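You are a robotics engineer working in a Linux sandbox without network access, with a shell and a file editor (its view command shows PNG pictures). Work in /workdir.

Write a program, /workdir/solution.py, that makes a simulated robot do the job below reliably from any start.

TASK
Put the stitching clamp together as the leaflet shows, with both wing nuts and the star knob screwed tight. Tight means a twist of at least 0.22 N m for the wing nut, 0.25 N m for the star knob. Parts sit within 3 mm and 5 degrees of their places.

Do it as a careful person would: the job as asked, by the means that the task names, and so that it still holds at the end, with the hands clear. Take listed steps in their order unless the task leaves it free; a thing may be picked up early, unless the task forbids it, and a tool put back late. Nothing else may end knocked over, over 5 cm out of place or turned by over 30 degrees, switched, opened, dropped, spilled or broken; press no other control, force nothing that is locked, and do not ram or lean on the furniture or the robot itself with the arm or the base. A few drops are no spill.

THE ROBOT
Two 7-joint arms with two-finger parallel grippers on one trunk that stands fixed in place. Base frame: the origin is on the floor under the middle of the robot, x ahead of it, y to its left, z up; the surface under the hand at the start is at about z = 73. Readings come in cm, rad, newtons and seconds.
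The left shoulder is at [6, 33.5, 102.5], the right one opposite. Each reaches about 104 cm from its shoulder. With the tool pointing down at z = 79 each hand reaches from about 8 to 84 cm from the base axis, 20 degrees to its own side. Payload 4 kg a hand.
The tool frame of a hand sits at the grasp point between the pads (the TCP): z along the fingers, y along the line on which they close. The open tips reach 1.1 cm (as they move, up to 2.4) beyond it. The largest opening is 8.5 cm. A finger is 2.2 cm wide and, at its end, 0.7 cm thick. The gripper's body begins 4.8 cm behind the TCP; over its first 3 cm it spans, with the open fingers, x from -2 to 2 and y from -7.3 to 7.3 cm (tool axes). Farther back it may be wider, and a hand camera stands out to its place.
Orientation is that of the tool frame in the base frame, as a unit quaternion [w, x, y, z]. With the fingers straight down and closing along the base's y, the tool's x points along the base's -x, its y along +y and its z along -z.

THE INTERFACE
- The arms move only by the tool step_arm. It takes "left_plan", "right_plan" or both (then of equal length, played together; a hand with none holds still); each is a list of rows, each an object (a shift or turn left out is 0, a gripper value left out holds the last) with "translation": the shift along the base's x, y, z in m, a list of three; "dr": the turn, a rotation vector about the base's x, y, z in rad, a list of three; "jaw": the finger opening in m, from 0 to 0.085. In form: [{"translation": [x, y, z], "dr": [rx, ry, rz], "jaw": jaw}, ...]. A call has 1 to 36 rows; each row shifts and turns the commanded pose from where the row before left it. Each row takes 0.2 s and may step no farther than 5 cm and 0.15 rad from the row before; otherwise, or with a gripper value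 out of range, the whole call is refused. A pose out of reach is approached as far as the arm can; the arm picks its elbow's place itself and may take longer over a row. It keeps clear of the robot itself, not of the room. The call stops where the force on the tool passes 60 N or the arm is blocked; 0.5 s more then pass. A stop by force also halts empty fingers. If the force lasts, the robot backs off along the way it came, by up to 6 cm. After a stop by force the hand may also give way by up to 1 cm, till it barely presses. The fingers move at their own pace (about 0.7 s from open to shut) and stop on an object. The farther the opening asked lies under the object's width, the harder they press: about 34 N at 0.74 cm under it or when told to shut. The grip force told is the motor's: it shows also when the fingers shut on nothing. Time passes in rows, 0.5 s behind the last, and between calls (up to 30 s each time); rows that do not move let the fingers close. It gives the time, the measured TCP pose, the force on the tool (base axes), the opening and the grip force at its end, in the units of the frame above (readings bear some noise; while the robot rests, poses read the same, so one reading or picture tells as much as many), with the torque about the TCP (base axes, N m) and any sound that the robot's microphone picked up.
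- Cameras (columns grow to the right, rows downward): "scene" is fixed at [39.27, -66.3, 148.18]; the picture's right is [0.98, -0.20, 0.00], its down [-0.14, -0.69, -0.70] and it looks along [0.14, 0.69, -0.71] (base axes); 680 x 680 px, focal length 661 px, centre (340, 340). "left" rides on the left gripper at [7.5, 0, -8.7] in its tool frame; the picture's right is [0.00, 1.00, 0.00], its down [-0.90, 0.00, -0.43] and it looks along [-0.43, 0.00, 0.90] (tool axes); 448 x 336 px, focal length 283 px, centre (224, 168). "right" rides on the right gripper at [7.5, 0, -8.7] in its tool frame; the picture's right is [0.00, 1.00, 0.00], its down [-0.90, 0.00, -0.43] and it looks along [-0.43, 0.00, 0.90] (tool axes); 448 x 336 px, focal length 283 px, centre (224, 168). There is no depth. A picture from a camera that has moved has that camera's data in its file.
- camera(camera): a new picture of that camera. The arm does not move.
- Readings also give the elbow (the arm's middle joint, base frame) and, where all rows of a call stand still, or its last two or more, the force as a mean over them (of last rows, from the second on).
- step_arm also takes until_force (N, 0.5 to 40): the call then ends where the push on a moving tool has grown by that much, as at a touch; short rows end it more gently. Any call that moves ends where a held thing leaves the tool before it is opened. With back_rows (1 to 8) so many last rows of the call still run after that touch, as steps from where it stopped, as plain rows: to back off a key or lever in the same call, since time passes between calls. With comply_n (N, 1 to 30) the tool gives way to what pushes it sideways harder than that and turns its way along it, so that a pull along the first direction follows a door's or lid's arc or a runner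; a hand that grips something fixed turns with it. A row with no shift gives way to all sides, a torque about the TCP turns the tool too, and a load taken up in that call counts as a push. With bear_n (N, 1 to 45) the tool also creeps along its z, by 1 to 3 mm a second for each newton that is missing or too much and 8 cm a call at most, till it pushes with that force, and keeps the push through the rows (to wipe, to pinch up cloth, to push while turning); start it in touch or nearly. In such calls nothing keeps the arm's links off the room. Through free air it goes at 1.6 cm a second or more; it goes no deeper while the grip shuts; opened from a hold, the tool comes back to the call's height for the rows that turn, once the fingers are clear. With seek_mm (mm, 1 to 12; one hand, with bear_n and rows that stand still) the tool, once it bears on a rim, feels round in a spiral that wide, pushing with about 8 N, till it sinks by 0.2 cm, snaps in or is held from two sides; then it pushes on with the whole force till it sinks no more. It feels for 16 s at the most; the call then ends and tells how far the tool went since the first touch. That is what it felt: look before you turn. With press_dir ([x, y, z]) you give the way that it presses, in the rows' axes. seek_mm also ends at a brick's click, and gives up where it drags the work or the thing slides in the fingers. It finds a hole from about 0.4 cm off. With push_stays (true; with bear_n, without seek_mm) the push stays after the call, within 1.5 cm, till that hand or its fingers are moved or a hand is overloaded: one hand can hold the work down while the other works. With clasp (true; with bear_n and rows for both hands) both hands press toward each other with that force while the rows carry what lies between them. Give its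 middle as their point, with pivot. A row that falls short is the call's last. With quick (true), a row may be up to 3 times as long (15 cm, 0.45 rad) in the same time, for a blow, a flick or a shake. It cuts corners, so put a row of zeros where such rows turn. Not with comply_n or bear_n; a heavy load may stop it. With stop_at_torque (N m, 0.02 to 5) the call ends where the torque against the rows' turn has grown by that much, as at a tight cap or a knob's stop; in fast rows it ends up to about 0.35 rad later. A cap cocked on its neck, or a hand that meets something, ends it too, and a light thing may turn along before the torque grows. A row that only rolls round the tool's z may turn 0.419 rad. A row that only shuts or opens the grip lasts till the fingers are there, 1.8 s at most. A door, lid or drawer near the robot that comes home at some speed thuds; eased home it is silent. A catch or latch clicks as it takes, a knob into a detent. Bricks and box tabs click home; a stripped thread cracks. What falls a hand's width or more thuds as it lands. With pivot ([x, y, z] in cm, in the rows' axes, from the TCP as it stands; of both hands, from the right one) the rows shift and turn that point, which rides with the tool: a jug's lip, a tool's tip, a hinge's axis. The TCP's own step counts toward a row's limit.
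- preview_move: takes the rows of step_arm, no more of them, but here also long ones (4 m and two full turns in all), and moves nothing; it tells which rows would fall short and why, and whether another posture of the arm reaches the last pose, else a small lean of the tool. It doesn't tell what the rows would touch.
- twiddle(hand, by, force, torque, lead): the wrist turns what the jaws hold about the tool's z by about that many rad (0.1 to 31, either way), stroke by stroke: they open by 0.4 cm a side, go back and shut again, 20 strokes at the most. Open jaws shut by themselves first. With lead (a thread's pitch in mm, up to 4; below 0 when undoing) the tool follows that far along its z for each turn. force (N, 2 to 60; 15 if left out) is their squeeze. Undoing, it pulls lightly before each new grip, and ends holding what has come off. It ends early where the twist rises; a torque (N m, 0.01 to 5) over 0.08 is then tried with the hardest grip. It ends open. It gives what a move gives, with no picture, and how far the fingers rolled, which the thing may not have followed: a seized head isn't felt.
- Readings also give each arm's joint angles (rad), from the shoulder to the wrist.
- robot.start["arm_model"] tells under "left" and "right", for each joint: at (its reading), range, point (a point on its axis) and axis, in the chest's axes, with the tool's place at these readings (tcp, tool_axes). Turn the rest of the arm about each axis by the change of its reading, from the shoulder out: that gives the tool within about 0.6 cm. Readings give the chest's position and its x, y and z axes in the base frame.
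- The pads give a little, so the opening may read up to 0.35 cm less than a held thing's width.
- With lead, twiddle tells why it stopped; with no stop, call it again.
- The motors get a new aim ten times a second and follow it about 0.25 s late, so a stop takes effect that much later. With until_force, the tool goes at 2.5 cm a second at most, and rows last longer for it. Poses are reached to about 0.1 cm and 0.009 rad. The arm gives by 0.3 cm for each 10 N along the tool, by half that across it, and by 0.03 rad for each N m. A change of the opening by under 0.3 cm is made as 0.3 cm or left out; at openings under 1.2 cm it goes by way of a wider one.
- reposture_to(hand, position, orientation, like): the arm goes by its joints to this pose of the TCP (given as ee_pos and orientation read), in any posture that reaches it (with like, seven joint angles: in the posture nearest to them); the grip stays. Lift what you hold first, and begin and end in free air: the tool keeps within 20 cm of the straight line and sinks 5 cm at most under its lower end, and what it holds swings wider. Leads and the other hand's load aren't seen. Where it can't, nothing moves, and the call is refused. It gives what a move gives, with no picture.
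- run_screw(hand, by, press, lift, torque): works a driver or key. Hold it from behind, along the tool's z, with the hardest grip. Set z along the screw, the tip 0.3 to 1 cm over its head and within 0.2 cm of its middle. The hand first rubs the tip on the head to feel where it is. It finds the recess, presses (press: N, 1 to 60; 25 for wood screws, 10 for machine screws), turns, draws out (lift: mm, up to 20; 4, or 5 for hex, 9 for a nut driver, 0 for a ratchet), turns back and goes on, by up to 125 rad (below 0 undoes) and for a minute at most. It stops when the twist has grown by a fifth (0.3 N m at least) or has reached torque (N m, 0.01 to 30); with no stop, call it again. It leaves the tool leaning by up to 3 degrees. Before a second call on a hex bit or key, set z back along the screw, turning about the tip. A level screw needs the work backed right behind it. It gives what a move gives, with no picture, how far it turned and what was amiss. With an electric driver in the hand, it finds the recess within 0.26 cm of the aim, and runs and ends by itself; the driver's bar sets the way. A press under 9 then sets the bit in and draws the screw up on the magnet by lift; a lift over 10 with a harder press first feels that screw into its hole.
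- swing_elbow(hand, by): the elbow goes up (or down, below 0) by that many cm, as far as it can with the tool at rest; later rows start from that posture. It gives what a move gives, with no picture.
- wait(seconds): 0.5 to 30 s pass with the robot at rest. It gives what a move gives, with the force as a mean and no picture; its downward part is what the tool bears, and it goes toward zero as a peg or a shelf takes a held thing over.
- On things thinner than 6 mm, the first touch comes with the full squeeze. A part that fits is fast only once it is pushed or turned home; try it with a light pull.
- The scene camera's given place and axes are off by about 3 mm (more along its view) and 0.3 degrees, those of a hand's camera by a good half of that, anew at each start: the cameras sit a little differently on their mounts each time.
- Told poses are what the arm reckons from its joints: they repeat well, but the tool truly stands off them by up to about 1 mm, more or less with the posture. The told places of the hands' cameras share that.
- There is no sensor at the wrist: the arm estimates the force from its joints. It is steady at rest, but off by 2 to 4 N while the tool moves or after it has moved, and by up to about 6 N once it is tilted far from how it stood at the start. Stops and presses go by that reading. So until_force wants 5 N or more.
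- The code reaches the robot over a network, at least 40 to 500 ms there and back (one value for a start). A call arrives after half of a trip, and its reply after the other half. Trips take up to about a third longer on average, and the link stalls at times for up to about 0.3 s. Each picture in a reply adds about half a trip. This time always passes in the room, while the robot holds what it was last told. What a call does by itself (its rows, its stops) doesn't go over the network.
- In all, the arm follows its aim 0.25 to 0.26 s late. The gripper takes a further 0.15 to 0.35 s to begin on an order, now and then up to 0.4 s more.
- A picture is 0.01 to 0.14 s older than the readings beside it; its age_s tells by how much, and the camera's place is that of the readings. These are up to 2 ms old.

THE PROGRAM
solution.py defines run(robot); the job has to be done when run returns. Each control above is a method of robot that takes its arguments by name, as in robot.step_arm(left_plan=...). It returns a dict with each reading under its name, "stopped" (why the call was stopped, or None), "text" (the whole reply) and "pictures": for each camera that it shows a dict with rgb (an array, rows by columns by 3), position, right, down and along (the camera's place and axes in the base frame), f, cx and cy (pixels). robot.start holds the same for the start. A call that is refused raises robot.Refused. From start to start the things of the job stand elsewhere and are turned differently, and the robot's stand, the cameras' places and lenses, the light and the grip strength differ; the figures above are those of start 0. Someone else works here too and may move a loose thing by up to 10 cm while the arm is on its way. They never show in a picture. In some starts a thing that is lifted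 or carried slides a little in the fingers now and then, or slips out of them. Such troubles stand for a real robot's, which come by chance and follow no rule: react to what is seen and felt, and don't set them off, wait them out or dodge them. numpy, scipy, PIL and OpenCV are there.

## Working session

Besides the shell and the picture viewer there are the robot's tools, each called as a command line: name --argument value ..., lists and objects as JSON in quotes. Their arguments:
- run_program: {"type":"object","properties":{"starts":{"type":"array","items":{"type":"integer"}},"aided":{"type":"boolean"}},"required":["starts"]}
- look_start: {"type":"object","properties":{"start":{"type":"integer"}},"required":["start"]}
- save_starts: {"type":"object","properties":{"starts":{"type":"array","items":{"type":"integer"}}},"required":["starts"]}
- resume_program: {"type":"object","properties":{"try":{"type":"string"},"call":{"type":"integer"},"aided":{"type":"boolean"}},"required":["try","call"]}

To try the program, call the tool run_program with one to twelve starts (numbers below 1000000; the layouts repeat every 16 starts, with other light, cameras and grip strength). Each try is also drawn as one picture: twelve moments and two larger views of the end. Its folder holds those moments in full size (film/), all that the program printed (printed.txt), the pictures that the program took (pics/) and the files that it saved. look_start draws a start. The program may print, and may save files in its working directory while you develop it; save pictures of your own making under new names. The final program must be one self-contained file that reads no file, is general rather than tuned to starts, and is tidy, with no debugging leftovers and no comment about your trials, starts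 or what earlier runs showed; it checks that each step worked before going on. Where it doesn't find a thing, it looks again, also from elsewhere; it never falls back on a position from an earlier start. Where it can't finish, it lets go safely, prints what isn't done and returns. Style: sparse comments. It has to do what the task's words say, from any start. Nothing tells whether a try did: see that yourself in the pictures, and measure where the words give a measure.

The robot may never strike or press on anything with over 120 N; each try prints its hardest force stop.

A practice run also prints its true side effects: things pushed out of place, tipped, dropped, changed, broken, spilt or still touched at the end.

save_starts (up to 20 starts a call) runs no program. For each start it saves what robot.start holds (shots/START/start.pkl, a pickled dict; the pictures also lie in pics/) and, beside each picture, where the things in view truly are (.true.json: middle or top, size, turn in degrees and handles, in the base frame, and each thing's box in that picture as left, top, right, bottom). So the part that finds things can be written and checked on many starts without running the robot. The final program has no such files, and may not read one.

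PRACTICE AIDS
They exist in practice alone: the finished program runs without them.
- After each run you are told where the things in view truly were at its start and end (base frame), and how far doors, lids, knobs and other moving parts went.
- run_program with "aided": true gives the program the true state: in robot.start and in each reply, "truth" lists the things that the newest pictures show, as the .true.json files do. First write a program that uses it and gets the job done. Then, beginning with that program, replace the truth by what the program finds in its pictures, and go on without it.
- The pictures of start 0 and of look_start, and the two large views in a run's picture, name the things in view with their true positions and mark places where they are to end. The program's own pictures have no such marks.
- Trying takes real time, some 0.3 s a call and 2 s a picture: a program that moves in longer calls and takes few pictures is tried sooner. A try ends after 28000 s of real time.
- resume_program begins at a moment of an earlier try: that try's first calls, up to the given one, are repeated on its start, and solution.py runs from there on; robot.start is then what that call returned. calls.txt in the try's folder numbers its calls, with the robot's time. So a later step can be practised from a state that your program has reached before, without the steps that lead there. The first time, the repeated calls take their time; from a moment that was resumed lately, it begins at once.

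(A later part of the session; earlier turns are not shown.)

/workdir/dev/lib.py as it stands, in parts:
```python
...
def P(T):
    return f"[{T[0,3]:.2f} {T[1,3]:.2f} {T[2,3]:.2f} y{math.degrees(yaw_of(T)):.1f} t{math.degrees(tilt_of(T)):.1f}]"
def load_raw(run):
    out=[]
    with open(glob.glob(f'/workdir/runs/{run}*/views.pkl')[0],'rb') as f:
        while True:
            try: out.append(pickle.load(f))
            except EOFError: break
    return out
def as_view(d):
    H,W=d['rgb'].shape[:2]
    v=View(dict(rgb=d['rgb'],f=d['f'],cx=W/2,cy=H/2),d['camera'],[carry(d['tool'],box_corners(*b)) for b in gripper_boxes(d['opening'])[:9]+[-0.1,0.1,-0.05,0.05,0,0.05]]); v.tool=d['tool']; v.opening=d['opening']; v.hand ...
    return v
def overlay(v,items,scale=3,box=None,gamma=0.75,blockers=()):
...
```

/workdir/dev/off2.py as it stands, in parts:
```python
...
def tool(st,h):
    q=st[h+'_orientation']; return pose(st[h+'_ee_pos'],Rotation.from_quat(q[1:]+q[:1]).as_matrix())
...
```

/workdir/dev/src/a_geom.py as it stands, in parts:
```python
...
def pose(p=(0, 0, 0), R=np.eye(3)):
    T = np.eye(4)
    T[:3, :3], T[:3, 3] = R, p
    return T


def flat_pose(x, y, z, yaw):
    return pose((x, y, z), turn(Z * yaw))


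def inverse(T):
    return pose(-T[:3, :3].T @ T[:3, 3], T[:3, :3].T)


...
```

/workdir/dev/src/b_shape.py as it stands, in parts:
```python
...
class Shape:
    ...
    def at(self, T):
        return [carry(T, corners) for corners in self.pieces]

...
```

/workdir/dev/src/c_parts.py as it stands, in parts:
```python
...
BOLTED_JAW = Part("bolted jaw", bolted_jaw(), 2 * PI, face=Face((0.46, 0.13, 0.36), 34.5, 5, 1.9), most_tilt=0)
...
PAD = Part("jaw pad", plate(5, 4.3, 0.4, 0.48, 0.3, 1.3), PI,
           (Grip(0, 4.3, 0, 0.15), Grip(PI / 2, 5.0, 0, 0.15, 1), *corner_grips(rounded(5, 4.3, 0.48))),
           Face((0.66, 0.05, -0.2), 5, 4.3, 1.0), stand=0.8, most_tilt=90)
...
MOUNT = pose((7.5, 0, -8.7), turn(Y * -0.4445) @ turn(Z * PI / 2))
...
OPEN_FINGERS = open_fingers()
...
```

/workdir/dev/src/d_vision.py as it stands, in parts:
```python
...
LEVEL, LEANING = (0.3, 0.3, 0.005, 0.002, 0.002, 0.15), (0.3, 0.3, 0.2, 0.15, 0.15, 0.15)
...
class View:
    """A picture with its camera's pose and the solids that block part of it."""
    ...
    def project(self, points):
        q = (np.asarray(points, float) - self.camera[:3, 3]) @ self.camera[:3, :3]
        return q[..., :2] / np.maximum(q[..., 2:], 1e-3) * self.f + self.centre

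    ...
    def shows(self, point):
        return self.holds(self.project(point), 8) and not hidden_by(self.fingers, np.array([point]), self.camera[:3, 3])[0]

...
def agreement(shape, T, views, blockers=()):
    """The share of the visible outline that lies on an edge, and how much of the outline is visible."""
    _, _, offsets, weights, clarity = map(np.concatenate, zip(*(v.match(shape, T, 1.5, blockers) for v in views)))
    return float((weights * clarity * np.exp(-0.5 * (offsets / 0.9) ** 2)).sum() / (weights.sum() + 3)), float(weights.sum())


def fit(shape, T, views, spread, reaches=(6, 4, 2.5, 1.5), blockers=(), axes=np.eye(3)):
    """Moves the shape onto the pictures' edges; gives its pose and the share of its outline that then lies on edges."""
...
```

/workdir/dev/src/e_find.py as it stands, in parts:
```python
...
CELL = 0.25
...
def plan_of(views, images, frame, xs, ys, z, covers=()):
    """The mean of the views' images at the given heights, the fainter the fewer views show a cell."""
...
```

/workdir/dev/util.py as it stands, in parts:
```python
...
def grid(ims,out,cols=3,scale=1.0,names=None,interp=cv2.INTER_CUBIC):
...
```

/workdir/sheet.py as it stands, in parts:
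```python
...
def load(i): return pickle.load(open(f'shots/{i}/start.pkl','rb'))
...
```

```bash
cd /workdir/runs; grep -l RESULT */log.txt | while read f; do echo "== $f"; grep RESULT $f | cut -c1-120 | head -30; done | head -120
```

```text
== 016_start4/log.txt
RESULT light z 0.3 w 1.87 2.12 OK
RESULT bear10 z 0.29 w 0.0 0.0 no
RESULT bear25 z 0.26 w 0.0 0.0 no
RESULT bear10 light z 0.1 w 2.2 1.8 no
RESULT press.3 z 0.27 w 0.0 0.0 no
RESULT pitch.3 z 0.09 w 2.27 2.27 OK
RESULT roll.1 z 0.08 w 0.0 0.0 no
== 017_start3/log.txt
RESULT pitch 0 back 0 off 0 start 2.75 touch 0.06 up 0.00 rise 0.21 w 0.0 0.0 no 17
RESULT pitch 0 back 0 off 0 start 3.2 touch 0.08 up 0.00 rise 0.24 w 0.0 0.0 no 20
RESULT pitch 0 back 0.08 off 0 start 2.75 touch 0.06 up 0.10 rise 0.10 w 0.0 0.0 no 23
RESULT pitch 0 back 0.08 off 0 start 3.2 touch 0.05 up 0.14 rise 0.12 w 0.0 0.0 no 26
RESULT pitch 0.12 back 0 off 0.05 start 3.0 touch 0.06 up 0.00 rise 0.21 w 0.0 0.0 no 29
RESULT pitch 0.12 back 0 off 0.3 start 3.0 touch 0.06 up 0.00 rise 0.22 w 0.0 0.0 no 32
RESULT pitch 0.12 back 0 off 0.6 start 3.0 touch 0.06 up 0.00 rise 0.07 w 2.27 2.27 OK 35
RESULT pitch 0.12 back 0.08 off 0.05 start 3.0 touch 0.04 up 0.15 rise -0.01 w 2.24 2.24 OK 38
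RESULT pitch 0.12 back 0.08 off 0.3 start 3.0 touch 0.06 up 0.12 rise 0.11 w 0.0 0.0 no 41
RESULT pitch 0.12 back 0.08 off 0.6 start 3.0 touch 0.08 up 0.10 rise 0.12 w 0.0 0.0 no 44
RESULT pitch 0.25 back 0 off 0.05 start 3.0 touch 0.09 up 0.00 rise 0.05 w 2.27 2.27 OK 47
RESULT pitch 0.25 back 0 off 0.3 start 3.0 touch 0.07 up 0.00 rise 0.05 w 2.27 2.27 OK 50
RESULT pitch 0.25 back 0 off 0.6 start 3.0 touch 0.06 up 0.00 rise 0.05 w 2.24 2.24 OK 53
RESULT pitch 0.25 back 0.08 off 0.05 start 3.0 touch 0.07 up 0.13 rise 0.00 w 2.24 2.24 OK 56
RESULT pitch 0.25 back 0.08 off 0.3 start 3.0 touch 0.07 up 0.12 rise 0.04 w 0.0 0.0 no 59
RESULT pitch 0.25 back 0.08 off 0.6 start 3.0 touch 0.06 up 0.13 rise 0.09 w 0.0 0.0 no 65
RESULT pitch 0.5 back 0 off 0.05 start 3.0 touch 0.08 up 0.00 rise 0.18 w 0.0 0.0 no 68
RESULT pitch 0.5 back 0 off 0.3 start 3.0 touch 0.07 up 0.00 rise 0.05 w 2.27 2.27 OK 71
RESULT pitch 0.5 back 0 off 0.6 start 3.0 touch 0.06 up 0.00 rise 0.21 w 0.0 0.0 no 74
RESULT pitch 0.5 back 0.08 off 0.05 start 3.0 touch 0.07 up 0.09 rise 0.10 w 0.0 0.0 no 77
RESULT pitch 0.5 back 0.08 off 0.3 start 3.0 touch 0.06 up 0.09 rise 0.09 w 0.0 0.0 no 80
RESULT pitch 0.5 back 0.08 off 0.6 start 3.0 touch 0.07 up 0.09 rise 0.11 w 0.0 0.0 no 83
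== 017_start4/log.txt
RESULT pitch 0 back 0 off 0 start 2.75 touch 0.04 up 0.00 rise 0.22 w 0.0 0.0 no 17
RESULT pitch 0 back 0 off 0 start 3.2 touch 0.05 up 0.00 rise 0.23 w 0.0 0.0 no 20
RESULT pitch 0 back 0.08 off 0 start 2.75 touch 0.04 up 0.10 rise 0.11 w 0.0 0.0 no 23
RESULT pitch 0 back 0.08 off 0 start 3.2 touch 0.05 up 0.09 rise 0.16 w 0.0 0.0 no 26
RESULT pitch 0.12 back 0 off 0.05 start 3.0 touch 0.05 up 0.00 rise 0.18 w 0.0 0.0 no 29
RESULT pitch 0.12 back 0 off 0.3 start 3.0 touch 0.06 up 0.00 rise 0.09 w 2.27 2.27 OK 32
RESULT pitch 0.12 back 0 off 0.6 start 3.0 touch 0.04 up 0.00 rise 0.05 w 2.23 2.23 OK 35
RESULT pitch 0.12 back 0.08 off 0.05 start 3.0 touch 0.05 up 0.10 rise 0.01 w 2.2 2.2 OK 38
RESULT pitch 0.12 back 0.08 off 0.3 start 3.0 touch 0.05 up 0.09 rise 0.12 w 0.0 0.0 no 41
RESULT pitch 0.12 back 0.08 off 0.6 start 3.0 touch 0.06 up 0.09 rise 0.12 w 0.0 0.0 no 44
RESULT pitch 0.25 back 0 off 0.05 start 3.0 touch 0.05 up 0.00 rise 0.06 w 2.27 2.27 OK 47
RESULT pitch 0.25 back 0 off 0.3 start 3.0 touch 0.04 up 0.00 rise 0.05 w 2.27 2.27 OK 50
RESULT pitch 0.25 back 0 off 0.6 start 3.0 touch 0.04 up 0.00 rise 0.22 w 0.0 0.0 no 53
RESULT pitch 0.25 back 0.08 off 0.05 start 3.0 touch 0.02 up 0.13 rise 0.00 w 2.23 2.23 OK 56
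RESULT pitch 0.25 back 0.08 off 0.3 start 3.0 touch 0.05 up 0.11 rise 0.00 w 2.2 2.2 OK 59
RESULT pitch 0.25 back 0.08 off 0.6 start 3.0 touch 0.06 up 0.10 rise 0.11 w 0.0 0.0 no 62
RESULT pitch 0.5 back 0 off 0.05 start 3.0 touch 0.05 up 0.00 rise 0.16 w 0.0 0.0 no 65
RESULT pitch 0.5 back 0 off 0.3 start 3.0 touch 0.04 up 0.00 rise 0.21 w 0.0 0.0 no 68
RESULT pitch 0.5 back 0 off 0.6 start 3.0 touch 0.05 up 0.00 rise 0.19 w 0.0 0.0 no 71
RESULT pitch 0.5 back 0.08 off 0.05 start 3.0 touch 0.04 up 0.11 rise 0.04 w 0.0 0.0 no 74
RESULT pitch 0.5 back 0.08 off 0.3 start 3.0 touch 0.05 up 0.09 rise 0.08 w 0.0 0.0 no 77
RESULT pitch 0.5 back 0.08 off 0.6 start 3.0 touch 0.02 up 0.11 rise 0.13 w 0.0 0.0 no 80
== 017_start9/log.txt
RESULT pitch 0 back 0 off 0 start 2.75 touch 0.01 up 0.00 rise 0.22 w 0.0 0.0 no 17
RESULT pitch 0 back 0 off 0 start 3.2 touch 0.04 up 0.00 rise 0.23 w 0.0 0.0 no 20
RESULT pitch 0 back 0.08 off 0 start 2.75 touch 0.01 up 0.12 rise 0.11 w 0.0 0.0 no 23
RESULT pitch 0 back 0.08 off 0 start 3.2 touch 0.04 up 0.10 rise 0.14 w 0.0 0.0 no 26
RESULT pitch 0.12 back 0 off 0.05 start 3.0 touch 0.02 up 0.00 rise 0.18 w 0.0 0.0 no 29
RESULT pitch 0.12 back 0 off 0.3 start 3.0 touch 0.01 up 0.00 rise 0.09 w 2.24 2.24 OK 32
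RESULT pitch 0.12 back 0 off 0.6 start 3.0 touch 0.01 up 0.00 rise 0.06 w 2.24 0.0 no 35
RESULT pitch 0.12 back 0.08 off 0.05 start 3.0 touch 0.02 up 0.11 rise 0.08 w 0.0 0.0 no 41
RESULT pitch 0.12 back 0.08 off 0.3 start 3.0 touch 0.02 up 0.10 rise 0.11 w 0.0 0.0 no 44
RESULT pitch 0.12 back 0.08 off 0.6 start 3.0 touch 0.02 up 0.09 rise 0.13 w 0.0 0.0 no 47
RESULT pitch 0.25 back 0 off 0.05 start 3.0 touch 0.03 up 0.00 rise 0.05 w 2.28 2.28 OK 50
RESULT pitch 0.25 back 0 off 0.3 start 3.0 touch 0.03 up 0.00 rise 0.05 w 2.28 2.28 OK 53
RESULT pitch 0.25 back 0 off 0.6 start 3.0 touch 0.02 up 0.00 rise 0.05 w 2.21 0.0 no 56
RESULT pitch 0.25 back 0.08 off 0.05 start 3.0 touch 0.04 up 0.09 rise 0.08 w 0.0 0.0 no 59
RESULT pitch 0.25 back 0.08 off 0.3 start 3.0 touch 0.03 up 0.11 rise 0.10 w 0.0 0.0 no 62
RESULT pitch 0.25 back 0.08 off 0.6 start 3.0 touch 0.03 up 0.08 rise 0.13 w 0.0 0.0 no 65
RESULT pitch 0.5 back 0 off 0.05 start 3.0 touch 0.02 up 0.00 rise 0.04 w 2.28 2.28 OK 68
RESULT pitch 0.5 back 0 off 0.3 start 3.0 touch 0.03 up 0.00 rise 0.04 w 2.28 2.28 OK 71
RESULT pitch 0.5 back 0 off 0.6 start 3.0 touch 0.01 up 0.00 rise 0.23 w 0.0 0.0 no 74
RESULT pitch 0.5 back 0.08 off 0.05 start 3.0 touch 0.01 up 0.12 rise 0.12 w 0.0 0.0 no 77
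RESULT pitch 0.5 back 0.08 off 0.3 start 3.0 touch 0.02 up 0.09 rise 0.13 w 0.0 0.0 no 80
RESULT pitch 0.5 back 0.08 off 0.6 start 3.0 touch 0.01 up 0.07 rise 0.13 w 0.0 0.0 no 83
== 019_start4/log.txt
RESULT jaw pad [45.95 -17.59 74.51 y30.1 t0.0] [48.76 -18.61 74.51 y30.1 t0.0] [46.93 -18.01 74.51 y29.7 t0.0]
RESULT jaw pad [46.93 -18.01 74.51 y29.7 t0.0] [49.23 -19.93 74.51 y29.7 t0.0] [48.13 -18.73 74.51 y30.5 t0.0]
RESULT wing nut [32.31 -8.29 74.50 y33.7 t0.0] [34.61 -10.21 74.50 y33.7 t0.0] [32.66 -8.94 75.36 y60.7 t92.3]
== 019_start7/log.txt
RESULT washer [44.56 -21.32 74.50 y0.0 t0.0] [43.54 -24.14 74.50 y0.0 t0.0] [44.04 -22.90 74.50 y-0.0 t0.0]
RESULT washer [44.04 -22.90 74.50 y-0.0 t0.0] [45.06 -25.72 74.50 y-0.0 t0.0] [44.84 -25.09 74.50 y-0.0 t0.0]
== 019_start9/log.txt
RESULT shim [42.57 -39.35 74.49 y120.6 t0.1] [41.54 -36.53 74.49 y120.6 t0.1] [41.71 -36.72 74.49 y120.4 t0.1]
RESULT shim [41.71 -36.72 74.49 y120.4 t0.1] [42.74 -39.54 74.49 y120.4 t0.1] [42.72 -39.40 74.49 y120.5 t0.1]
RESULT spring [50.39 -42.58 74.50 y0.0 t0.0] [48.68 -37.88 74.50 y0.0 t0.0] [49.05 -38.97 74.61 y115.7 t47.7]
```

```bash
cd /workdir/runs; grep -v "^      " 020_start15/log.txt | cut -c1-200 | head -70; grep -n "view" 020_start15/log.txt | head -40 | tr '\n' ' '
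```

```text
START 15 set()
STEP jaw pad 0
SURVEY board [51.81 -0.81 74.50 y-88.3 t0.0] 0.63 base [64.67 0.20 74.50 y90.4 t0.1] 0.71
   drilled jaw [44.77 0.03 76.87 y-88.1 t0.1] 0.73
   spacer [54.60 8.17 74.50 y-90.1 t0.1] 0.81
   shim [50.49 26.66 75.30 y-88.5 t0.0] 0.94
   jaw pad [41.47 26.42 75.30 y91.4 t0.0] 0.93
   leaflet [[-13.5, 17.8], [31.5, 17.9]]
   star knob [60.69 -32.71 74.50 y12.5 t0.0]
   washer [42.96 -22.00 75.30 y-0.4 t0.0]
   washer [43.12 -27.53 75.30 y0.1 t0.0]
   wing nut [48.55 -32.74 74.50 y145.1 t0.0]
   wing nut [56.96 -10.04 74.50 y163.8 t0.0]
   washer [43.14 -33.09 74.50 y0.0 t0.0]
   examine [66.3 16.9 74.5] [('spring', '[63.08 17.09 75.18 y-179.8 t90.0]', 0.37, 0.6)]
   examine [ 60.8 -26.6  74.5] [('spring', '[60.43 -26.34 74.50 y-1.3 t0.0]', 0.62, 5.8)]
   spring [60.43 -26.34 74.50 y-1.3 t0.0]
  inspect jaw pad [41.54 26.33 75.30 y91.5 t0.0] 0.62
  identify jaw pad [41.61 26.38 75.54 y91.4 t2.1] 0.69
    preview left every row is in reach
  way jaw pad 1.4 left pitch 0.0 Grip(yaw=0, width=4.3, tips=0, spare=0.15, cost=0, along=0, skew=0, pitches=(-3.0, -2.75, -2.5, -2.25, -2.0, -1.75, -1.5, -1.25, -1.0, -0.75, -0.5, -0.25, 0.0, 0.25, 0
  last look [41.55 26.41 75.54 y91.2 t2.1] 0.81 111
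  inhand jaw pad fit [ 0.05 -0.01  0.01] 0.69 true False
  held [-0.05 -0.01 -0.01 y-0.8 t0.4] 0.69 slid [0.18 -0.01 -0.36 y-0.1 t2.1] 0.83
  inhand jaw pad fit [ 0.04 -0.01  0.01] 0.64 true False
  held [-0.04 -0.01 -0.01 y-1.0 t0.4] 0.64 slid [0.22 -0.02 -0.41 y-0.2 t2.3] 0.8
  base [64.60 0.17 74.49 y90.0 t0.0] 0.87
TROUBLE the jaw pad slipped out of the fingers 
STEP jaw pad 1
SURVEY board [51.81 -0.81 74.50 y-88.3 t0.0] 0.63 base [64.66 0.21 74.50 y90.4 t0.1] 0.73
   drilled jaw [44.76 0.05 76.87 y-88.2 t0.1] 0.74
   spacer [54.60 8.17 74.50 y-90.1 t0.1] 0.8
   shim [50.49 26.69 75.30 y-88.5 t0.0] 0.95
   jaw pad False 0.0
   star knob [60.69 -32.72 74.50 y12.8 t0.0]
   washer [42.95 -22.00 75.30 y-0.7 t0.0]
   washer [43.11 -27.54 75.30 y-0.0 t0.0]
   wing nut [48.55 -32.75 74.50 y145.0 t0.0]
   wing nut [56.97 -10.04 74.50 y163.7 t0.0]
   washer [43.15 -33.11 74.50 y-0.1 t0.0]
   spring [60.43 -26.34 74.50 y-1.3 t0.0]
  base [64.59 0.15 74.56 y90.0 t0.0] 0.88
  on seat jaw pad [-0.00 0.06 -0.30 y-0.0 t0.4] 0.53
TROUBLE the jaw pad isn't found 
STEP jaw pad 2
SURVEY board [51.81 -0.79 74.50 y-88.3 t0.0] 0.61 base [64.68 0.23 74.50 y90.5 t0.1] 0.64
   drilled jaw [44.78 0.06 76.96 y-87.9 t1.4] 0.68
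   spacer [54.58 8.21 74.50 y-90.1 t0.1] 0.77
   shim [50.47 26.68 75.30 y-88.5 t0.0] 0.96
   jaw pad False 0.0
   star knob [60.72 -32.66 74.50 y12.8 t0.0]
   washer [43.13 -27.50 75.30 y-0.0 t0.0]
   washer [43.27 -32.98 75.30 y0.3 t0.0]
   wing nut [48.55 -32.75 74.50 y145.8 t0.0]
   washer [42.97 -22.01 75.30 y-0.4 t0.0]
   wing nut [56.99 -10.02 74.50 y163.8 t0.0]
   spring [60.43 -26.34 74.50 y-1.3 t0.0]
  base [64.60 0.14 74.59 y90.0 t0.0] 0.87
  on seat jaw pad [-0.02 0.06 -0.21 y-0.0 t0.5] 0.54
TROUBLE the jaw pad isn't found 
STEP jaw pad 3
SURVEY board [51.80 -0.79 74.50 y-88.2 t0.0] 0.66 base [64.70 0.19 74.50 y90.5 t0.0] 0.7
   drilled jaw [44.78 0.04 76.87 y-88.2 t0.1] 0.79
   spacer [54.56 8.20 74.50 y-90.2 t0.1] 0.81
   shim [50.48 26.66 75.30 y-88.5 t0.1] 0.95
   jaw pad False 0.0
   star knob [60.66 -32.80 74.50 y13.2 t0.0]
   washer [43.09 -27.51 75.30 y0.0 t0.0]
   washer [42.94 -22.01 75.30 y0.1 t0.0]
   washer [43.24 -32.98 75.30 y-0.1 t0.0]
8:      view 0 10:      view 1 12:      view 2 14:      view 3 18:      view 4 20:      view 5 22:      view 6 24:      view 7 40:      view 8 42:      view 9 44:      view 10 49:      view 11 51:      view 12 53:      view 13 59:      view 14 61:      view 15 63:      view 16 66:    preview left every row is in reach 69:      view 17 76:      view 18 80:      view 19 93:      view 20 95:      view 21 97:      view 22 99:      view 23 103:      view 24 105:      view 25 107:      view 26 109:      view 27 125:      view 28 127:      view 29 135:      view 30 137:      view 31 139:      view 32 141:      view 33 145:      view 34 147:      view 35 149:      view 36 151:      view 37 167:      view 38 
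```

```bash
cd /workdir/dev; export OMP_NUM_THREADS=1 OPENBLAS_NUM_THREADS=1; sed -n 56,92p ../runs/020_start15/log.txt | cut -c1-220; ls ../runs/020_start15; cat > o1.py <<'E'
from lib import *
R=load_raw('020_start15'); V=[as_view(d) for d in R[:30]]
T0=flat_pose(41.54,26.33,75.30,math.radians(91.5)); 
ims=[overlay(V[i],[('jaw pad',T0)],3,450) for i in (14,15,16,17)]
Tl=pose((64.5,18.8,76.3))
for i in (20,21,22,23,28,29):
    v=V[i]; im=cv2.resize((255*(v.rgb/255.)**0.75).astype('u1'),None,fx=3,fy=3,interpolation=cv2.INTER_CUBIC)
    c=v.project(Tl[:3,3])*3; x=int(np.clip(c[0]-225,0,im.shape[1]-450)); y=int(np.clip(c[1]-225,0,im.shape[0]-450)); ims.append(im[y:y+450,x:x+450])
grid(ims,'/workdir/v/a.png',4)
E
python3 o1.py
```

```text
      107.3 r n18 [ 27.97 -52.    97.98] e[-0.03  0.   -0.02] roll 1.48/1.49 q6 1.05/1.05 ez145 w8.53 0.1 F[ 0.   0.7 -0.9] Tz0.06   
      109.9 r n0 [ 27.98 -52.01  98.01] e[-0.02 -0.01  0.01] roll 1.51/1.50 q6 1.05/1.06 ez145 w8.53 0.0 F[-0.2  0.   0.8] Tz0.01 reposture  
      113.5 l n9 [41.48 26.47 86.51] e[0.01 0.05 0.01] roll -1.42/-1.61 q6 0.71/0.70 ez141 w8.53 0.1 F[-2.1 -0.6 -1.9] Tz0.0   
      view 14
      116.8 l n6 [41.5  26.45 86.5 ] e[ 0.03  0.03 -0.  ] roll -0.38/0.42 q6 0.93/0.71 ez137 w8.53 0.1 F[-2.4  0.3 -3.1] Tz0.1   
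      view 15
      120.9 l n5 [41.45 26.39 86.47] e[-0.02 -0.03 -0.03] roll 0.75/1.99 q6 1.58/0.71 ez118 w8.53 0.0 F[-1.3  1.5 -0.1] Tz0.06   
      view 16
  inspect jaw pad [41.54 26.33 75.30 y91.5 t0.0] 0.62
  identify jaw pad [41.61 26.38 75.54 y91.4 t2.1] 0.69
    preview left every row is in reach
  way jaw pad 1.4 left pitch 0.0 Grip(yaw=0, width=4.3, tips=0, spare=0.15, cost=0, along=0, skew=0, pitches=(-3.0, -2.75, -2.5, -2.25, -2.0, -1.75, -1.5, -1.25, -1.0, -0.75, -0.5, -0.25, 0.0, 0.25, 0.5, 0.75, 1.0, 1.25,
      129.8 l n12 [41.41 26.18 80.55] e[-0.09 -0.05 -0.07] roll -0.79/-1.25 q6 0.55/0.48 ez138 w6.32 0.0 F[-2.2 -0.2  0.4] Tz0.07   
      view 17
  last look [41.55 26.41 75.54 y91.2 t2.1] 0.81 111
      131.9 l n2 [41.47 26.56 78.61] e[-0.04  0.05 -0.02] roll -0.85/-1.44 q6 0.47/0.41 ez137 w6.32 0.0 F[-1.4  1.8 -0.5] Tz0.11   
      133.5 l n2 [41.44 26.47 77.67] e[-0.08 -0.01 -0.06] roll -0.83/-1.44 q6 0.44/0.38 ez136 w6.32 0.0 F[-0.9  0.9  0.3] Tz0.13 {'until_force': 10}  
      135.8 l n2 [41.46 26.47 77.69] e[-0.06 -0.01 -0.04] roll -0.83/-1.44 q6 0.44/0.38 ez136 w4.29 27.9 F[-1.   1.2  0.4] Tz0.13   
      137.4 l n3 [41.48 26.52 78.7 ] e[-0.04  0.04 -0.03] roll -0.85/-1.44 q6 0.47/0.41 ez137 w4.23 26.3 F[-1.7  0.2 -3. ] Tz0.0   
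      141.1 l n11 [61.93 19.17 83.09] e[-0.1   0.01 -0.04] roll 0.09/0.28 q6 1.02/1.02 ez130 w4.23 26.8 F[-2.6  0.4  2.2] Tz-0.01   
      view 18
  inhand jaw pad fit [ 0.05 -0.01  0.01] 0.69 true False
  held [-0.05 -0.01 -0.01 y-0.8 t0.4] 0.69 slid [0.18 -0.01 -0.36 y-0.1 t2.1] 0.83
      144.4 l n3 [62.1  11.25 83.09] e[-0.01  0.09 -0.04] roll 0.23/0.40 q6 1.09/1.09 ez129 w4.23 26.4 F[-1.7  0.8 -0.1] Tz0.0   
      view 19
  inhand jaw pad fit [ 0.04 -0.01  0.01] 0.64 true False
  held [-0.04 -0.01 -0.01 y-1.0 t0.4] 0.64 slid [0.22 -0.02 -0.41 y-0.2 t2.3] 0.8
  base [64.60 0.17 74.49 y90.0 t0.0] 0.87
      147.6 l n3 [64.66 15.13 81.61] e[-0.04 -0.   -0.07] roll 0.16/0.34 q6 1.03/1.02 ez128 w4.23 26.9 F[-3.3  0.6 -1.6] Tz0.11   
      149.2 l n2 [64.67 15.17 80.66] e[-0.03  0.04 -0.02] roll 0.16/0.34 q6 1.00/1.00 ez128 w3.25 0.1 F[ 0.5  0.3 -0.8] Tz0.09  stopped in row 2 (left hand): the held thing left the tool; the commanded pose is now the me
TROUBLE the jaw pad slipped out of the fingers 
STEP jaw pad 1
      151.2 l n2 [64.68 15.12 80.66] e[ 0.01 -0.05  0.  ] roll 0.16/0.34 q6 1.01/1.00 ez128 w4.44 0.0 F[ 0.1  1.8 -1.2] Tz0.01   
      152.7 l n3 [64.68 15.19 86.68] e[0.01 0.02 0.02] roll 0.18/0.33 q6 1.13/1.13 ez130 w4.44 0.0 F[-1.9 -1.3 -0.5] Tz0.03   
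      157.0 l n15 [27.93 51.96 97.98] e[-0.07 -0.04 -0.02] roll -1.51/-1.50 q6 1.05/1.05 ez145 w8.53 0.1 F[-1.7 -1.5 -0.6] Tz0.01   
      158.6 l n0 [27.97 51.95 97.97] e[-0.03 -0.05 -0.03] roll -1.51/-1.50 q6 1.05/1.05 ez145 w8.53 0.1 F[-1.5 -1.5 -0.9] Tz0.0 reposture  
      161.9 l n9 [48.84 37.17 92.98] e[ 0.03 -0.05  0.06] roll -1.97/-2.16 q6 1.11/1.17 ez138 w8.53 0.1 F[-1.8  1.9  0.2] Tz0.23   
calls.txt
film
film.png
log.txt
pics
printed.txt
solution.py
views.pkl
```

View /workdir/v/a.png

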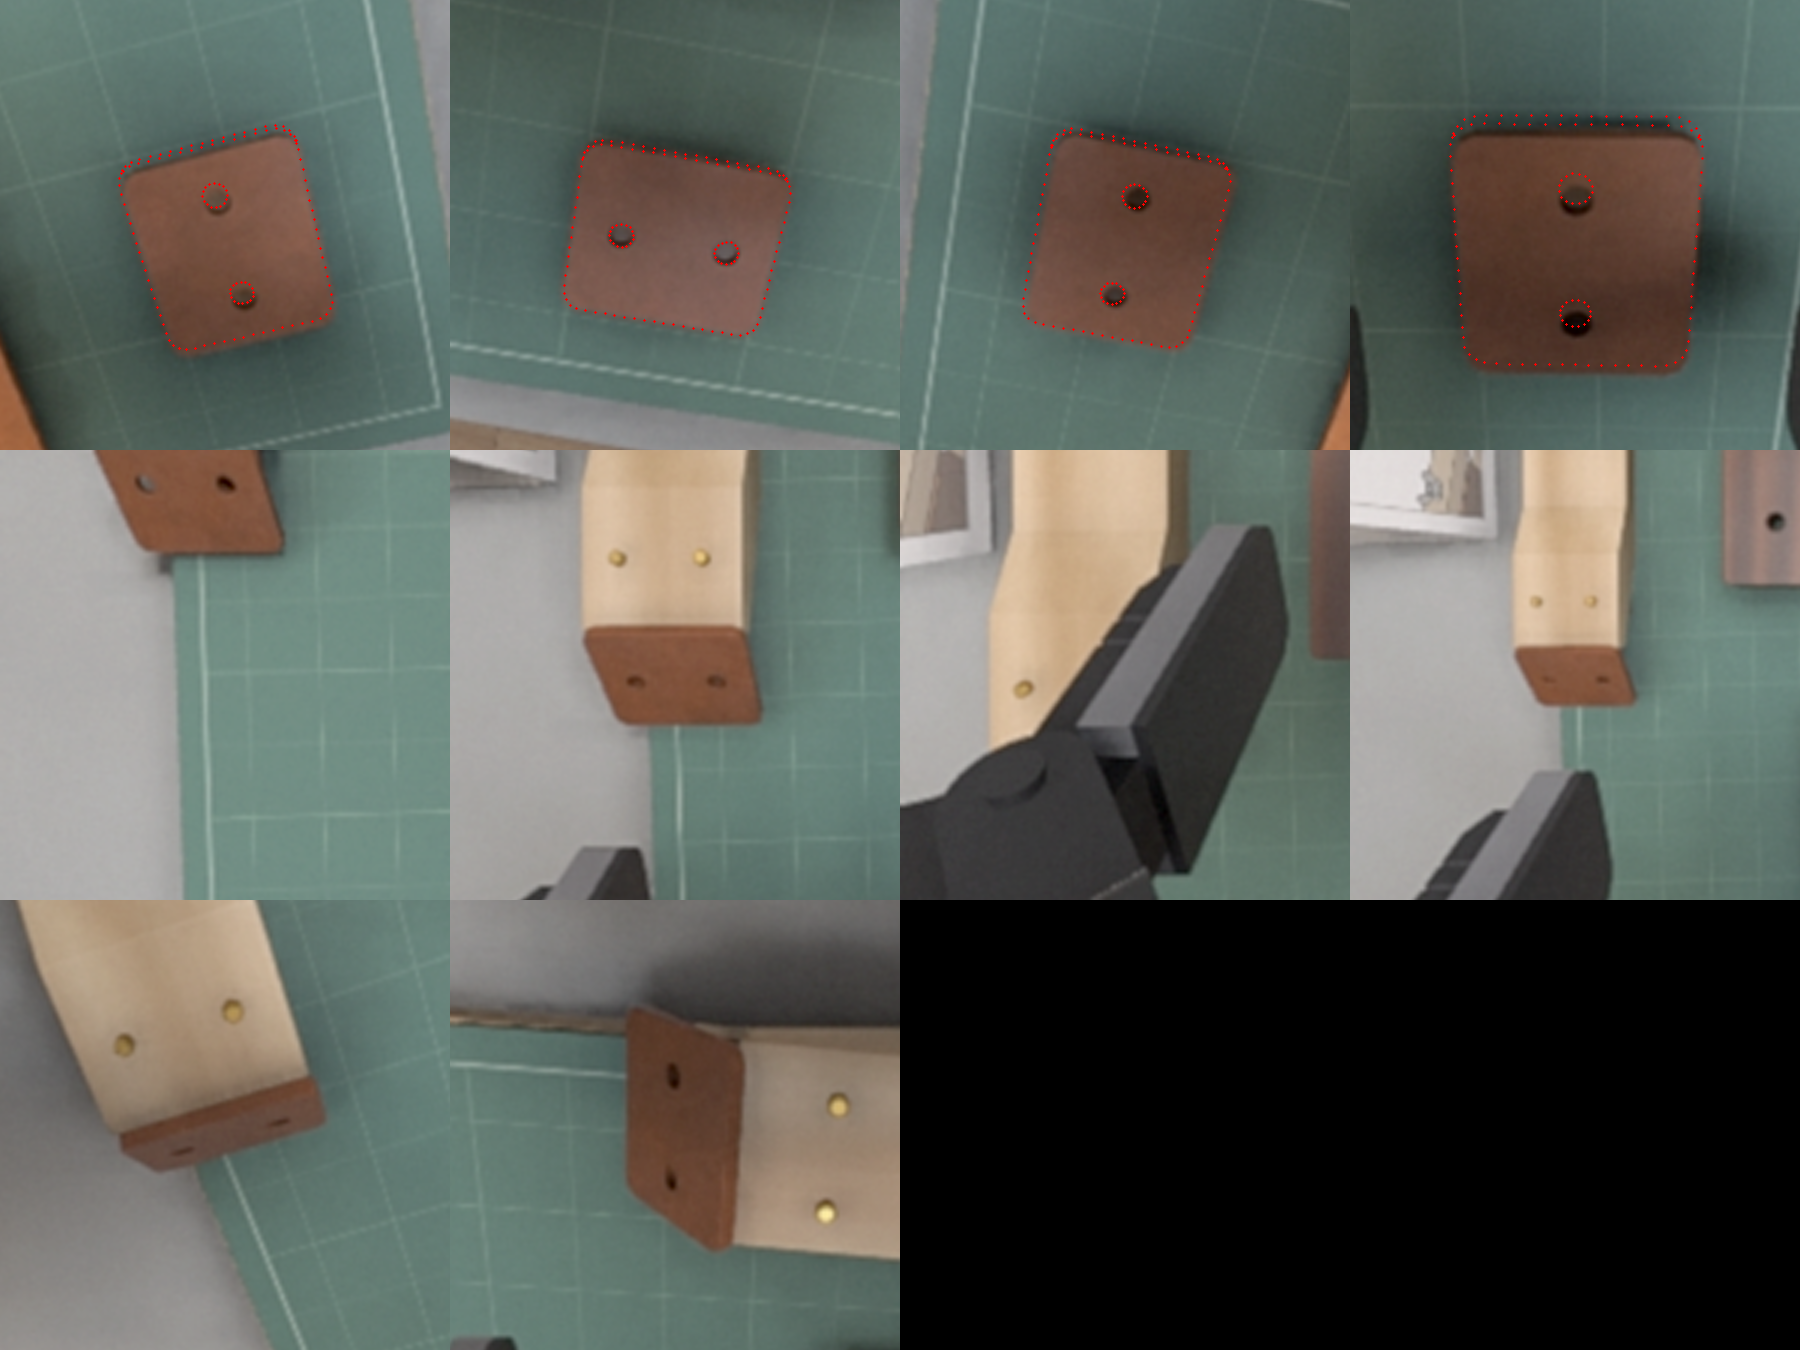

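```bash
cd /workdir/dev; export OMP_NUM_THREADS=1 OPENBLAS_NUM_THREADS=1; cat > o2.py <<'E'
from lib import *
spread = [0.15, 0.15, 0.2] + [0.003] * 3
for run in sorted(glob.glob('/workdir/runs/020_start*')):
    R=load_raw(run.split('/')[-1]+'/../'+run.split('/')[-1]) if False else None
    out=[]
    with open(run+'/views.pkl','rb') as f:
        for _ in range(17): out.append(pickle.load(f))
    for h in ('left','right'):
        ds=[d for d in out if d['hand']==h and d['opening']>8.4][:6]
        used=inverse(ds[0]['tool'])@ds[0]['camera']
        def show(m):
            v=View(dict(rgb=ds[0]['rgb'],f=ds[0]['f'],cx=224,cy=168),m); return (v.project(np.array([0,0,10.]))-View(dict(rgb=ds[0]['rgb'],f=ds[0]['f'],cx=224,cy=168),MOUNT).project(np.array([0,0,10.]))).round(1)
        vs=[View(dict(rgb=d['rgb'],f=d['f'],cx=224,cy=168),MOUNT) for d in ds]
        ms=[fit(OPEN_FINGERS,np.eye(4),[v],spread,(12,9,6,4,2.5,1.5)) for v in vs]
        print(run[-7:],h[0],'used',show(used),round(agreement(OPEN_FINGERS,MOUNT@inverse(used),vs)[0],2),'each',*[f"{show(inverse(m)@MOUNT)}{s:.2f}" for m,s in ms])
E
python3 o2.py
```

```text
_start0 l used [0.2 1. ] 0.95 each [0.2 0.9]0.95 [0.2 1. ]0.94 [0.2 0.9]0.91 [0.2 0.9]0.94 [0.1 0.9]0.94 [0.2 1.1]0.93
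_start0 r used [-0.2  0.2] 0.95 each [-0.2  0.2]0.95 [-0.2  0.4]0.93 [-0.1  0.2]0.91 [-0.1  0.1]0.93 [-0.2  0.2]0.95
_start1 l used [-0.2  0.1] 0.9 each [-0.1 -0. ]0.94 [-0.1  0.1]0.87 [-0.2 -0. ]0.86 [-0.1 -0. ]0.90 [-0.2  0.1]0.93 [-0.1  0.2]0.86
_start1 r used [-1.2 -1.1] 0.94 each [-1.5 -1.3]0.93 [-1.4 -1.2]0.93 [-1.3 -1.2]0.91 [-1.4 -1.3]0.88 [-1.4 -1.1]0.96 [-1.3 -1.1]0.95
start11 l used [-0.5 -0.5] 0.95 each [-0.4 -0.4]0.95 [-0.3 -0.5]0.95 [-0.3 -0.5]0.90 [-0.3 -0.4]0.92 [-0.4 -0.4]0.95 [-0.3 -0.4]0.93
start11 r used [0.4 1.6] 0.96 each [0.3 1.5]0.95 [0.3 1.6]0.93 [0.4 1.5]0.91 [0.3 1.6]0.94 [0.4 1.5]0.95 [0.3 1.6]0.93
start14 l used [-0.1 -3. ] 0.96 each [-0.  -3.1]0.96 [-0.  -3.2]0.95 [-0.  -3.1]0.91 [-0.1 -3.1]0.95 [-0.1 -3. ]0.96 [-0.1 -2.8]0.92
start14 r used [-0.6 -0.3] 0.94 each [-0.7 -0.3]0.95 [-0.7 -0.2]0.91 [-0.6 -0.3]0.91 [-0.7 -0.3]0.92
start15 l used [ 1.9 -0.4] 0.92 each [ 2.1 -0.5]0.95 [ 2.  -0.5]0.95 [ 2.1 -0.6]0.95 [ 2.  -0.6]0.94 [ 2.2 -0.3]0.88 [ 2.6 -0.7]0.87
start15 r used [-0.8 -0.5] 0.92 each [-0.9 -0.6]0.94 [-0.9 -0.4]0.90 [-0.9 -0.7]0.93 [-0.9 -0.6]0.88 [-0.9 -0.5]0.92 [-1.  -0.4]0.86
_start2 l used [0.7 0.6] 0.91 each [0.8 0.5]0.95 [0.9 0.5]0.93 [0.8 0.5]0.89 [0.9 0.4]0.90 [0.8 0.5]0.94 [0.9 0.7]0.81
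_start2 r used [-0.3 -0.6] 0.94 each [-0.4 -0.6]0.95 [-0.4 -0.5]0.93 [-0.3 -0.6]0.91 [-0.5 -0.8]0.90 [-0.4 -0.6]0.93 [-0.5 -0.5]0.94
_start3 l used [ 0.5 -0.6] 0.94 each [ 0.7 -0.6]0.94 [ 0.7 -0.5]0.93 [ 0.7 -0.6]0.92 [ 0.6 -0.6]0.90 [ 0.6 -0.5]0.96 [ 0.6 -0.4]0.93
_start3 r used [-1.6  1. ] 0.94 each [-1.7  0.9]0.95 [-1.8  1. ]0.91 [-1.7  1. ]0.91 [-1.6  0.8]0.92 [-1.7  1. ]0.96 [-1.6  1.1]0.94
_start4 l used [-1.1 -1.6] 0.94 each [-1.  -1.5]0.95 [-0.8 -1.7]0.93 [-1.  -1.5]0.90 [-0.9 -1.6]0.93 [-1.  -1.5]0.95 [-1.  -1.3]0.90
_start4 r used [ 0.5 -0.4] 0.94 each [ 0.4 -0.4]0.94 [ 0.5 -0.3]0.92 [ 0.5 -0.4]0.90 [ 0.4 -0.5]0.92 [ 0.5 -0.4]0.94
_start6 l used [-0.8  2.5] 0.93 each [-0.7  2.4]0.95 [-0.7  2.2]0.90 [-0.8  2.4]0.91 [-0.7  2.3]0.91
_start6 r used [ 0.2 -0.1] 0.91 each [ 0.1 -0.1]0.93 [ 0.1 -0. ]0.91 [ 0.2 -0.2]0.91 [ 0.1 -0.2]0.85 [ 0.1 -0. ]0.94 [ 0.1 -0. ]0.83
_start7 l used [0.2 2.9] 0.92 each [0.2 3. ]0.92 [0.2 2.9]0.94 [0.2 2.9]0.90 [0.2 3. ]0.88 [0.1 3. ]0.95 [0.1 2.9]0.88
_start7 r used [-0.2  0.8] 0.94 each [-0.2  0.8]0.94 [-0.2  0.8]0.94 [-0.2  0.8]0.91 [-0.2  0.7]0.91
_start8 l used [ 1.2 -0.2] 0.94 each [ 1.4 -0.2]0.93 [ 1.4 -0.1]0.93 [ 1.3 -0.2]0.95 [ 1.2 -0.2]0.90 [ 1.4 -0. ]0.96
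_start8 r used [-3.1  1.4] 0.93 each [-3.3  1.4]0.94 [-3.3  1.5]0.93 [-3.3  1.3]0.93 [0.4 2.9]0.52 [0.3 3.2]0.54 [-3.1  1.4]0.90
_start9 l used [-1.   0.3] 0.93 each [-0.8  0.3]0.94 [-0.9  0.4]0.91 [-1.   0.3]0.94 [-0.9  0.4]0.86 [-0.7  0.5]0.92 [-1.   0.5]0.93
_start9 r used [-0.2 -2.5] 0.95 each [-0.3 -2.6]0.95 [-0.3 -2.5]0.90 [-0.2 -2.6]0.94 [-0.2 -2.6]0.91 [-0.3 -2.5]0.95 [-0.2 -2.6]0.91
```

```bash
cd /workdir/dev; export OMP_NUM_THREADS=1 OPENBLAS_NUM_THREADS=1; cat > o1.py <<'E'
from lib import *
R=load_raw('020_start15'); V=[as_view(d) for d in R[:20]]
T0=flat_pose(41.54,26.33,75.30,math.radians(91.5)); 
for i in (0,1,2,3,14,15,16,17):
    if not V[i].shows(T0[:3,3]): continue
    T,s=fit(PAD.shape,T0,[V[i]],LEVEL); T2,s2=fit(PAD.shape,T,[V[i]],(.3,.3,.5,.002,.002,.1))
    print(i,P(V[i].tool),V[i].camera[:3,3].round(1),P(T),round(s,2),P(T2),round(s2,2), ((T[:3,3]-[41.47,26.42,75.3])@V[i].tool[:3,:3]).round(2))
T,s=fit(PAD.shape,T0,V[14:17],(.3,.3,.5,.002,.002,.1)); print(P(T),s)
E
python3 o1.py; grep -h "inspect jaw pad\|inspect shim" ../runs/020_start*/log.txt | cut -c1-90 | head -50; ls /workdir/shots | head -20; cat /workdir/shots/15/pics/*scene.true.json 2>/dev/null | head -c 1500
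```

```text
0 [49.04 37.24 93.01 y-89.7 t154.5] [ 49.2  34.2 103.9] [41.46 26.41 75.30 y91.3 t0.0] 0.92 [41.46 26.40 75.29 y91.3 t0.0] 0.92 [0.01 0.01 0.01]
3 [49.05 20.26 106.97 y-89.8 t154.4] [ 49.2  17.3 117.9] [41.49 26.45 75.30 y91.9 t0.0] 0.94 [41.48 26.46 75.23 y91.9 t0.0] 0.94 [-0.02 -0.02 -0.01]
14 [41.47 26.50 86.53 y-103.0 t179.7] [39.9 19.3 95.1] [41.51 26.53 75.30 y91.4 t0.0] 0.93 [41.51 26.52 75.35 y91.5 t0.0] 0.92 [-0.12 -0.02 -0.  ]
15 [41.48 26.50 86.52 y11.7 t179.6] [48.7 28.1 95.1] [41.53 26.35 75.30 y91.5 t0.0] 0.88 [41.56 26.35 75.37 y91.5 t0.0] 0.88 [ 0.04  0.08 -0.  ]
16 [41.45 26.44 86.48 y103.4 t179.6] [39.6 33.6 95. ] [41.64 26.27 75.30 y91.4 t0.0] 0.92 [41.63 26.30 75.37 y91.4 t0.0] 0.92 [-0.18  0.13 -0.  ]
17 [41.41 26.22 80.59 y-88.5 t177.6] [41.5 18.6 89. ] [41.52 26.56 75.30 y91.5 t0.0] 0.93 [41.52 26.57 75.28 y91.5 t0.1] 0.93 [-0.14 -0.05  0.01]
[41.61 26.37 75.53 y91.4 t0.1] 0.7290875816274005
  inspect jaw pad [46.32 29.11 75.30 y90.9 t0.0] 0.76
  inspect jaw pad [55.37 -7.14 74.50 y1.3 t0.0] 0.87
  inspect shim [55.33 29.33 75.30 y-89.0 t0.0] 0.79
  inspect jaw pad [38.84 31.80 75.30 y89.0 t0.0] 0.86
  inspect shim [47.76 31.63 75.30 y-90.9 t0.0] 0.81
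  inspect jaw pad [32.54 17.43 75.31 y91.1 t0.0] 0.88
  inspect jaw pad [37.65 0.37 78.69 y18.8 t1.7] 0.83
  inspect jaw pad [40.95 -3.54 74.51 y108.9 t0.0] 0.83
  inspect jaw pad [41.69 -36.44 74.50 y179.7 t0.0] 0.32
  inspect shim [41.54 17.65 75.29 y-88.9 t0.0] 0.94
  inspect jaw pad [37.20 29.32 75.30 y90.6 t0.0] 0.93
  inspect shim [46.20 29.44 75.29 y-89.4 t0.0] 0.92
  inspect jaw pad [41.54 26.33 75.30 y91.5 t0.0] 0.62
  inspect jaw pad [34.90 40.07 75.16 y31.3 t68.0] 0.24
  inspect jaw pad [33.07 27.07 75.30 y89.8 t0.0] 0.86
  inspect shim [42.08 27.05 75.30 y-90.2 t0.0] 0.89
  inspect jaw pad [41.52 34.05 75.30 y90.4 t0.0] 0.85
  inspect shim [50.52 34.08 75.30 y-90.0 t0.0] 0.86
  inspect jaw pad [38.32 33.28 75.30 y89.0 t0.0] 0.79
  inspect jaw pad [46.49 -2.44 75.53 y170.0 t20.8] 0.87
  inspect jaw pad [45.92 -17.52 74.51 y59.9 t0.0] 0.89
  inspect shim [47.34 33.16 75.31 y-90.9 t0.0] 0.87
  inspect jaw pad [32.93 37.08 75.30 y90.1 t0.0] 0.9
  inspect shim [41.93 37.11 75.29 y-89.9 t0.0] 0.82
  inspect jaw pad [36.80 31.13 75.30 y91.1 t0.0] 0.92
  inspect shim [45.80 31.28 75.30 y-89.0 t0.0] 0.95
  inspect jaw pad [26.83 26.08 75.30 y89.4 t0.0] 0.91
  inspect shim [35.76 26.05 75.30 y-90.5 t0.0] 0.9
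  inspect jaw pad [28.05 17.03 75.30 y89.9 t0.0] 0.91
  inspect shim [37.01 17.13 75.29 y-89.9 t0.1] 0.85
  inspect shim [36.72 -7.06 74.50 y84.8 t0.1] 0.91
  inspect shim [36.54 -5.75 74.50 y89.9 t0.1] 0.53
  inspect shim [37.05 -1.43 74.50 y89.7 t0.1] 0.45
  inspect shim [38.02 5.07 74.50 y90.2 t0.1] 0.49
0
1
10
11
12
13
14
15
2
3
4
5
6
7
8
9
{"time_s": 0.0, "things": [{"name": "bolted clamp jaw", "centre": [64.7, 0.2, 78.6], "size": [34.5, 5.0, 8.2], "yaw": 90.0, "tilt": 0, "foot_top_z": [74.5, 82.6], "box": [101, 179, 290, 344]}, {"name": "spacer block", "centre": [54.6, 8.2, 76.0], "size": [12.5, 5.0, 3.0], "yaw": 90.0, "tilt": 0, "foot_top_z": [74.5, 77.5], "box": [162, 301, 247, 383]}, {"name": "leather shim", "centre": [50.5, 26.7, 75.5], "size": [12.5, 5.0, 0.4], "yaw": -88.0, "tilt": 0, "foot_top_z": [75.3, 75.7], "box": [104, 407, 174, 484]}, {"name": "jaw pad", "centre": [41.5, 26.4, 75.5], "size": [5.0, 4.3, 0.4], "yaw": -88.0, "tilt": 0, "foot_top_z": [75.3, 75.7], "box": [153, 469, 196, 513]}, {"name": "clamp spring", "centre": [60.4, -26.4, 76.2], "size": [1.4, 1.3, 3.4], "yaw": -20.0, "tilt": 0, "foot_top_z": [74.5, 77.9], "box": [336, 159, 344, 177]}, {"name": "drilled clamp jaw", "centre": [44.7, 0.0, 77.0], "size": [31.0, 5.0, 3.4], "yaw": -88.0, "tilt": 0, "foot_top_z": [75.2, 78.7], "box": [202, 266, 373, 434]}, {"name": "clamp washer", "centre": [42.8, -22.0, 75.4], "size": [2.4, 2.3, 0.2], "yaw": -88.0, "tilt": 0, "foot_top_z": [75.3, 75.5], "box": [393, 253, 409, 268]}, {"name": "clamp washer", "centre": [43.0, -27.5, 75.4], "size": [2.4, 2.3, 0.2], "yaw": -88.0, "tilt": 0, "foot_top_z": [75.3, 75.5], "box": [417, 229, 432, 244]}, {"name": "clamp washer", "centre": [43.1, -33.0, 75.4], "size": [2.4, 2.3, 0.2], "yaw": -88.0, "tilt": 0, "foot_top_z":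 [75.3, 75.5], "box": [440, 206, 456, 220]},
```

```bash
cd /workdir/dev; export OMP_NUM_THREADS=1 OPENBLAS_NUM_THREADS=1; cat off17.py | head -40; cat > o1.py <<'E'
from lib import *
R=load_raw('020_start15'); V=[as_view(d) for d in R[20:28]]
board=flat_pose(51.81,-0.81,74.5,math.radians(-88.3)); base=flat_pose(64.66,0.21,74.5,math.radians(90.4))
p=np.array([64.5,18.8,76.3])
for v in V:
    if v.shows(p):
        u=v.project(p+[0.6,0,0]).astype(int); print(v.tint[u[1],u[0]], PAD.face.colour)
xs, ys = np.arange(-55, 55, CELL), np.arange(-19, 34, CELL)
ims=[]
for covers in (BOLTED_JAW.shape.at(base),[]):
  for h in (1.0,2.0):
    images = [np.exp(-0.5 * (((v.tint - PAD.face.colour) / (0.1, 0.1, 0.45)) ** 2).sum(2)) for v in V]
    plan=plan_of(V,images,board,xs,ys,h,covers)
    ims.append(cv2.resize(np.dstack([plan*255]*3).astype('u1')[::-1],None,fx=2,fy=2))
grid(ims,'/workdir/v/a.png',2)
E
python3 o1.py
```

```text
from lib import *
import re,time
def sets(run):
    R=load_raw(run); out=[]; cur=[]; step=None; steps=[]
    for l in open(f'/workdir/runs/{run}/log.txt'):
        s=l.strip()
        if s.startswith('STEP'): cur=[]; step=s; steps+= [s] if s.endswith(' 0') else []
        elif s.startswith('view'): cur.append(int(s.split()[1]))
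        elif s.startswith('SURVEY'): out.append((step,len(steps)-1,[as_view(R[i]) for i in cur],s))
    return out
if __name__=='__main__':
  for run in sys.argv[1:]:
    for step,n,V,s in sets(run):
        w=Workplace.__new__(Workplace); w.fitted=STEPS[:n]; clamp=w.clamp_with()
        board,_=find_board(V); t=time.time()
        f=find_large(clamp,V,board,[])
        print(run,step,len(V),s[s.index('base'):],'->',P(f.T),round(f.share,2),round(time.time()-t,1))
[ 0.845  0.325 -0.641] (0.66, 0.05, -0.2)
[ 0.857  0.339 -0.576] (0.66, 0.05, -0.2)
[ 0.834  0.331 -0.577] (0.66, 0.05, -0.2)
```

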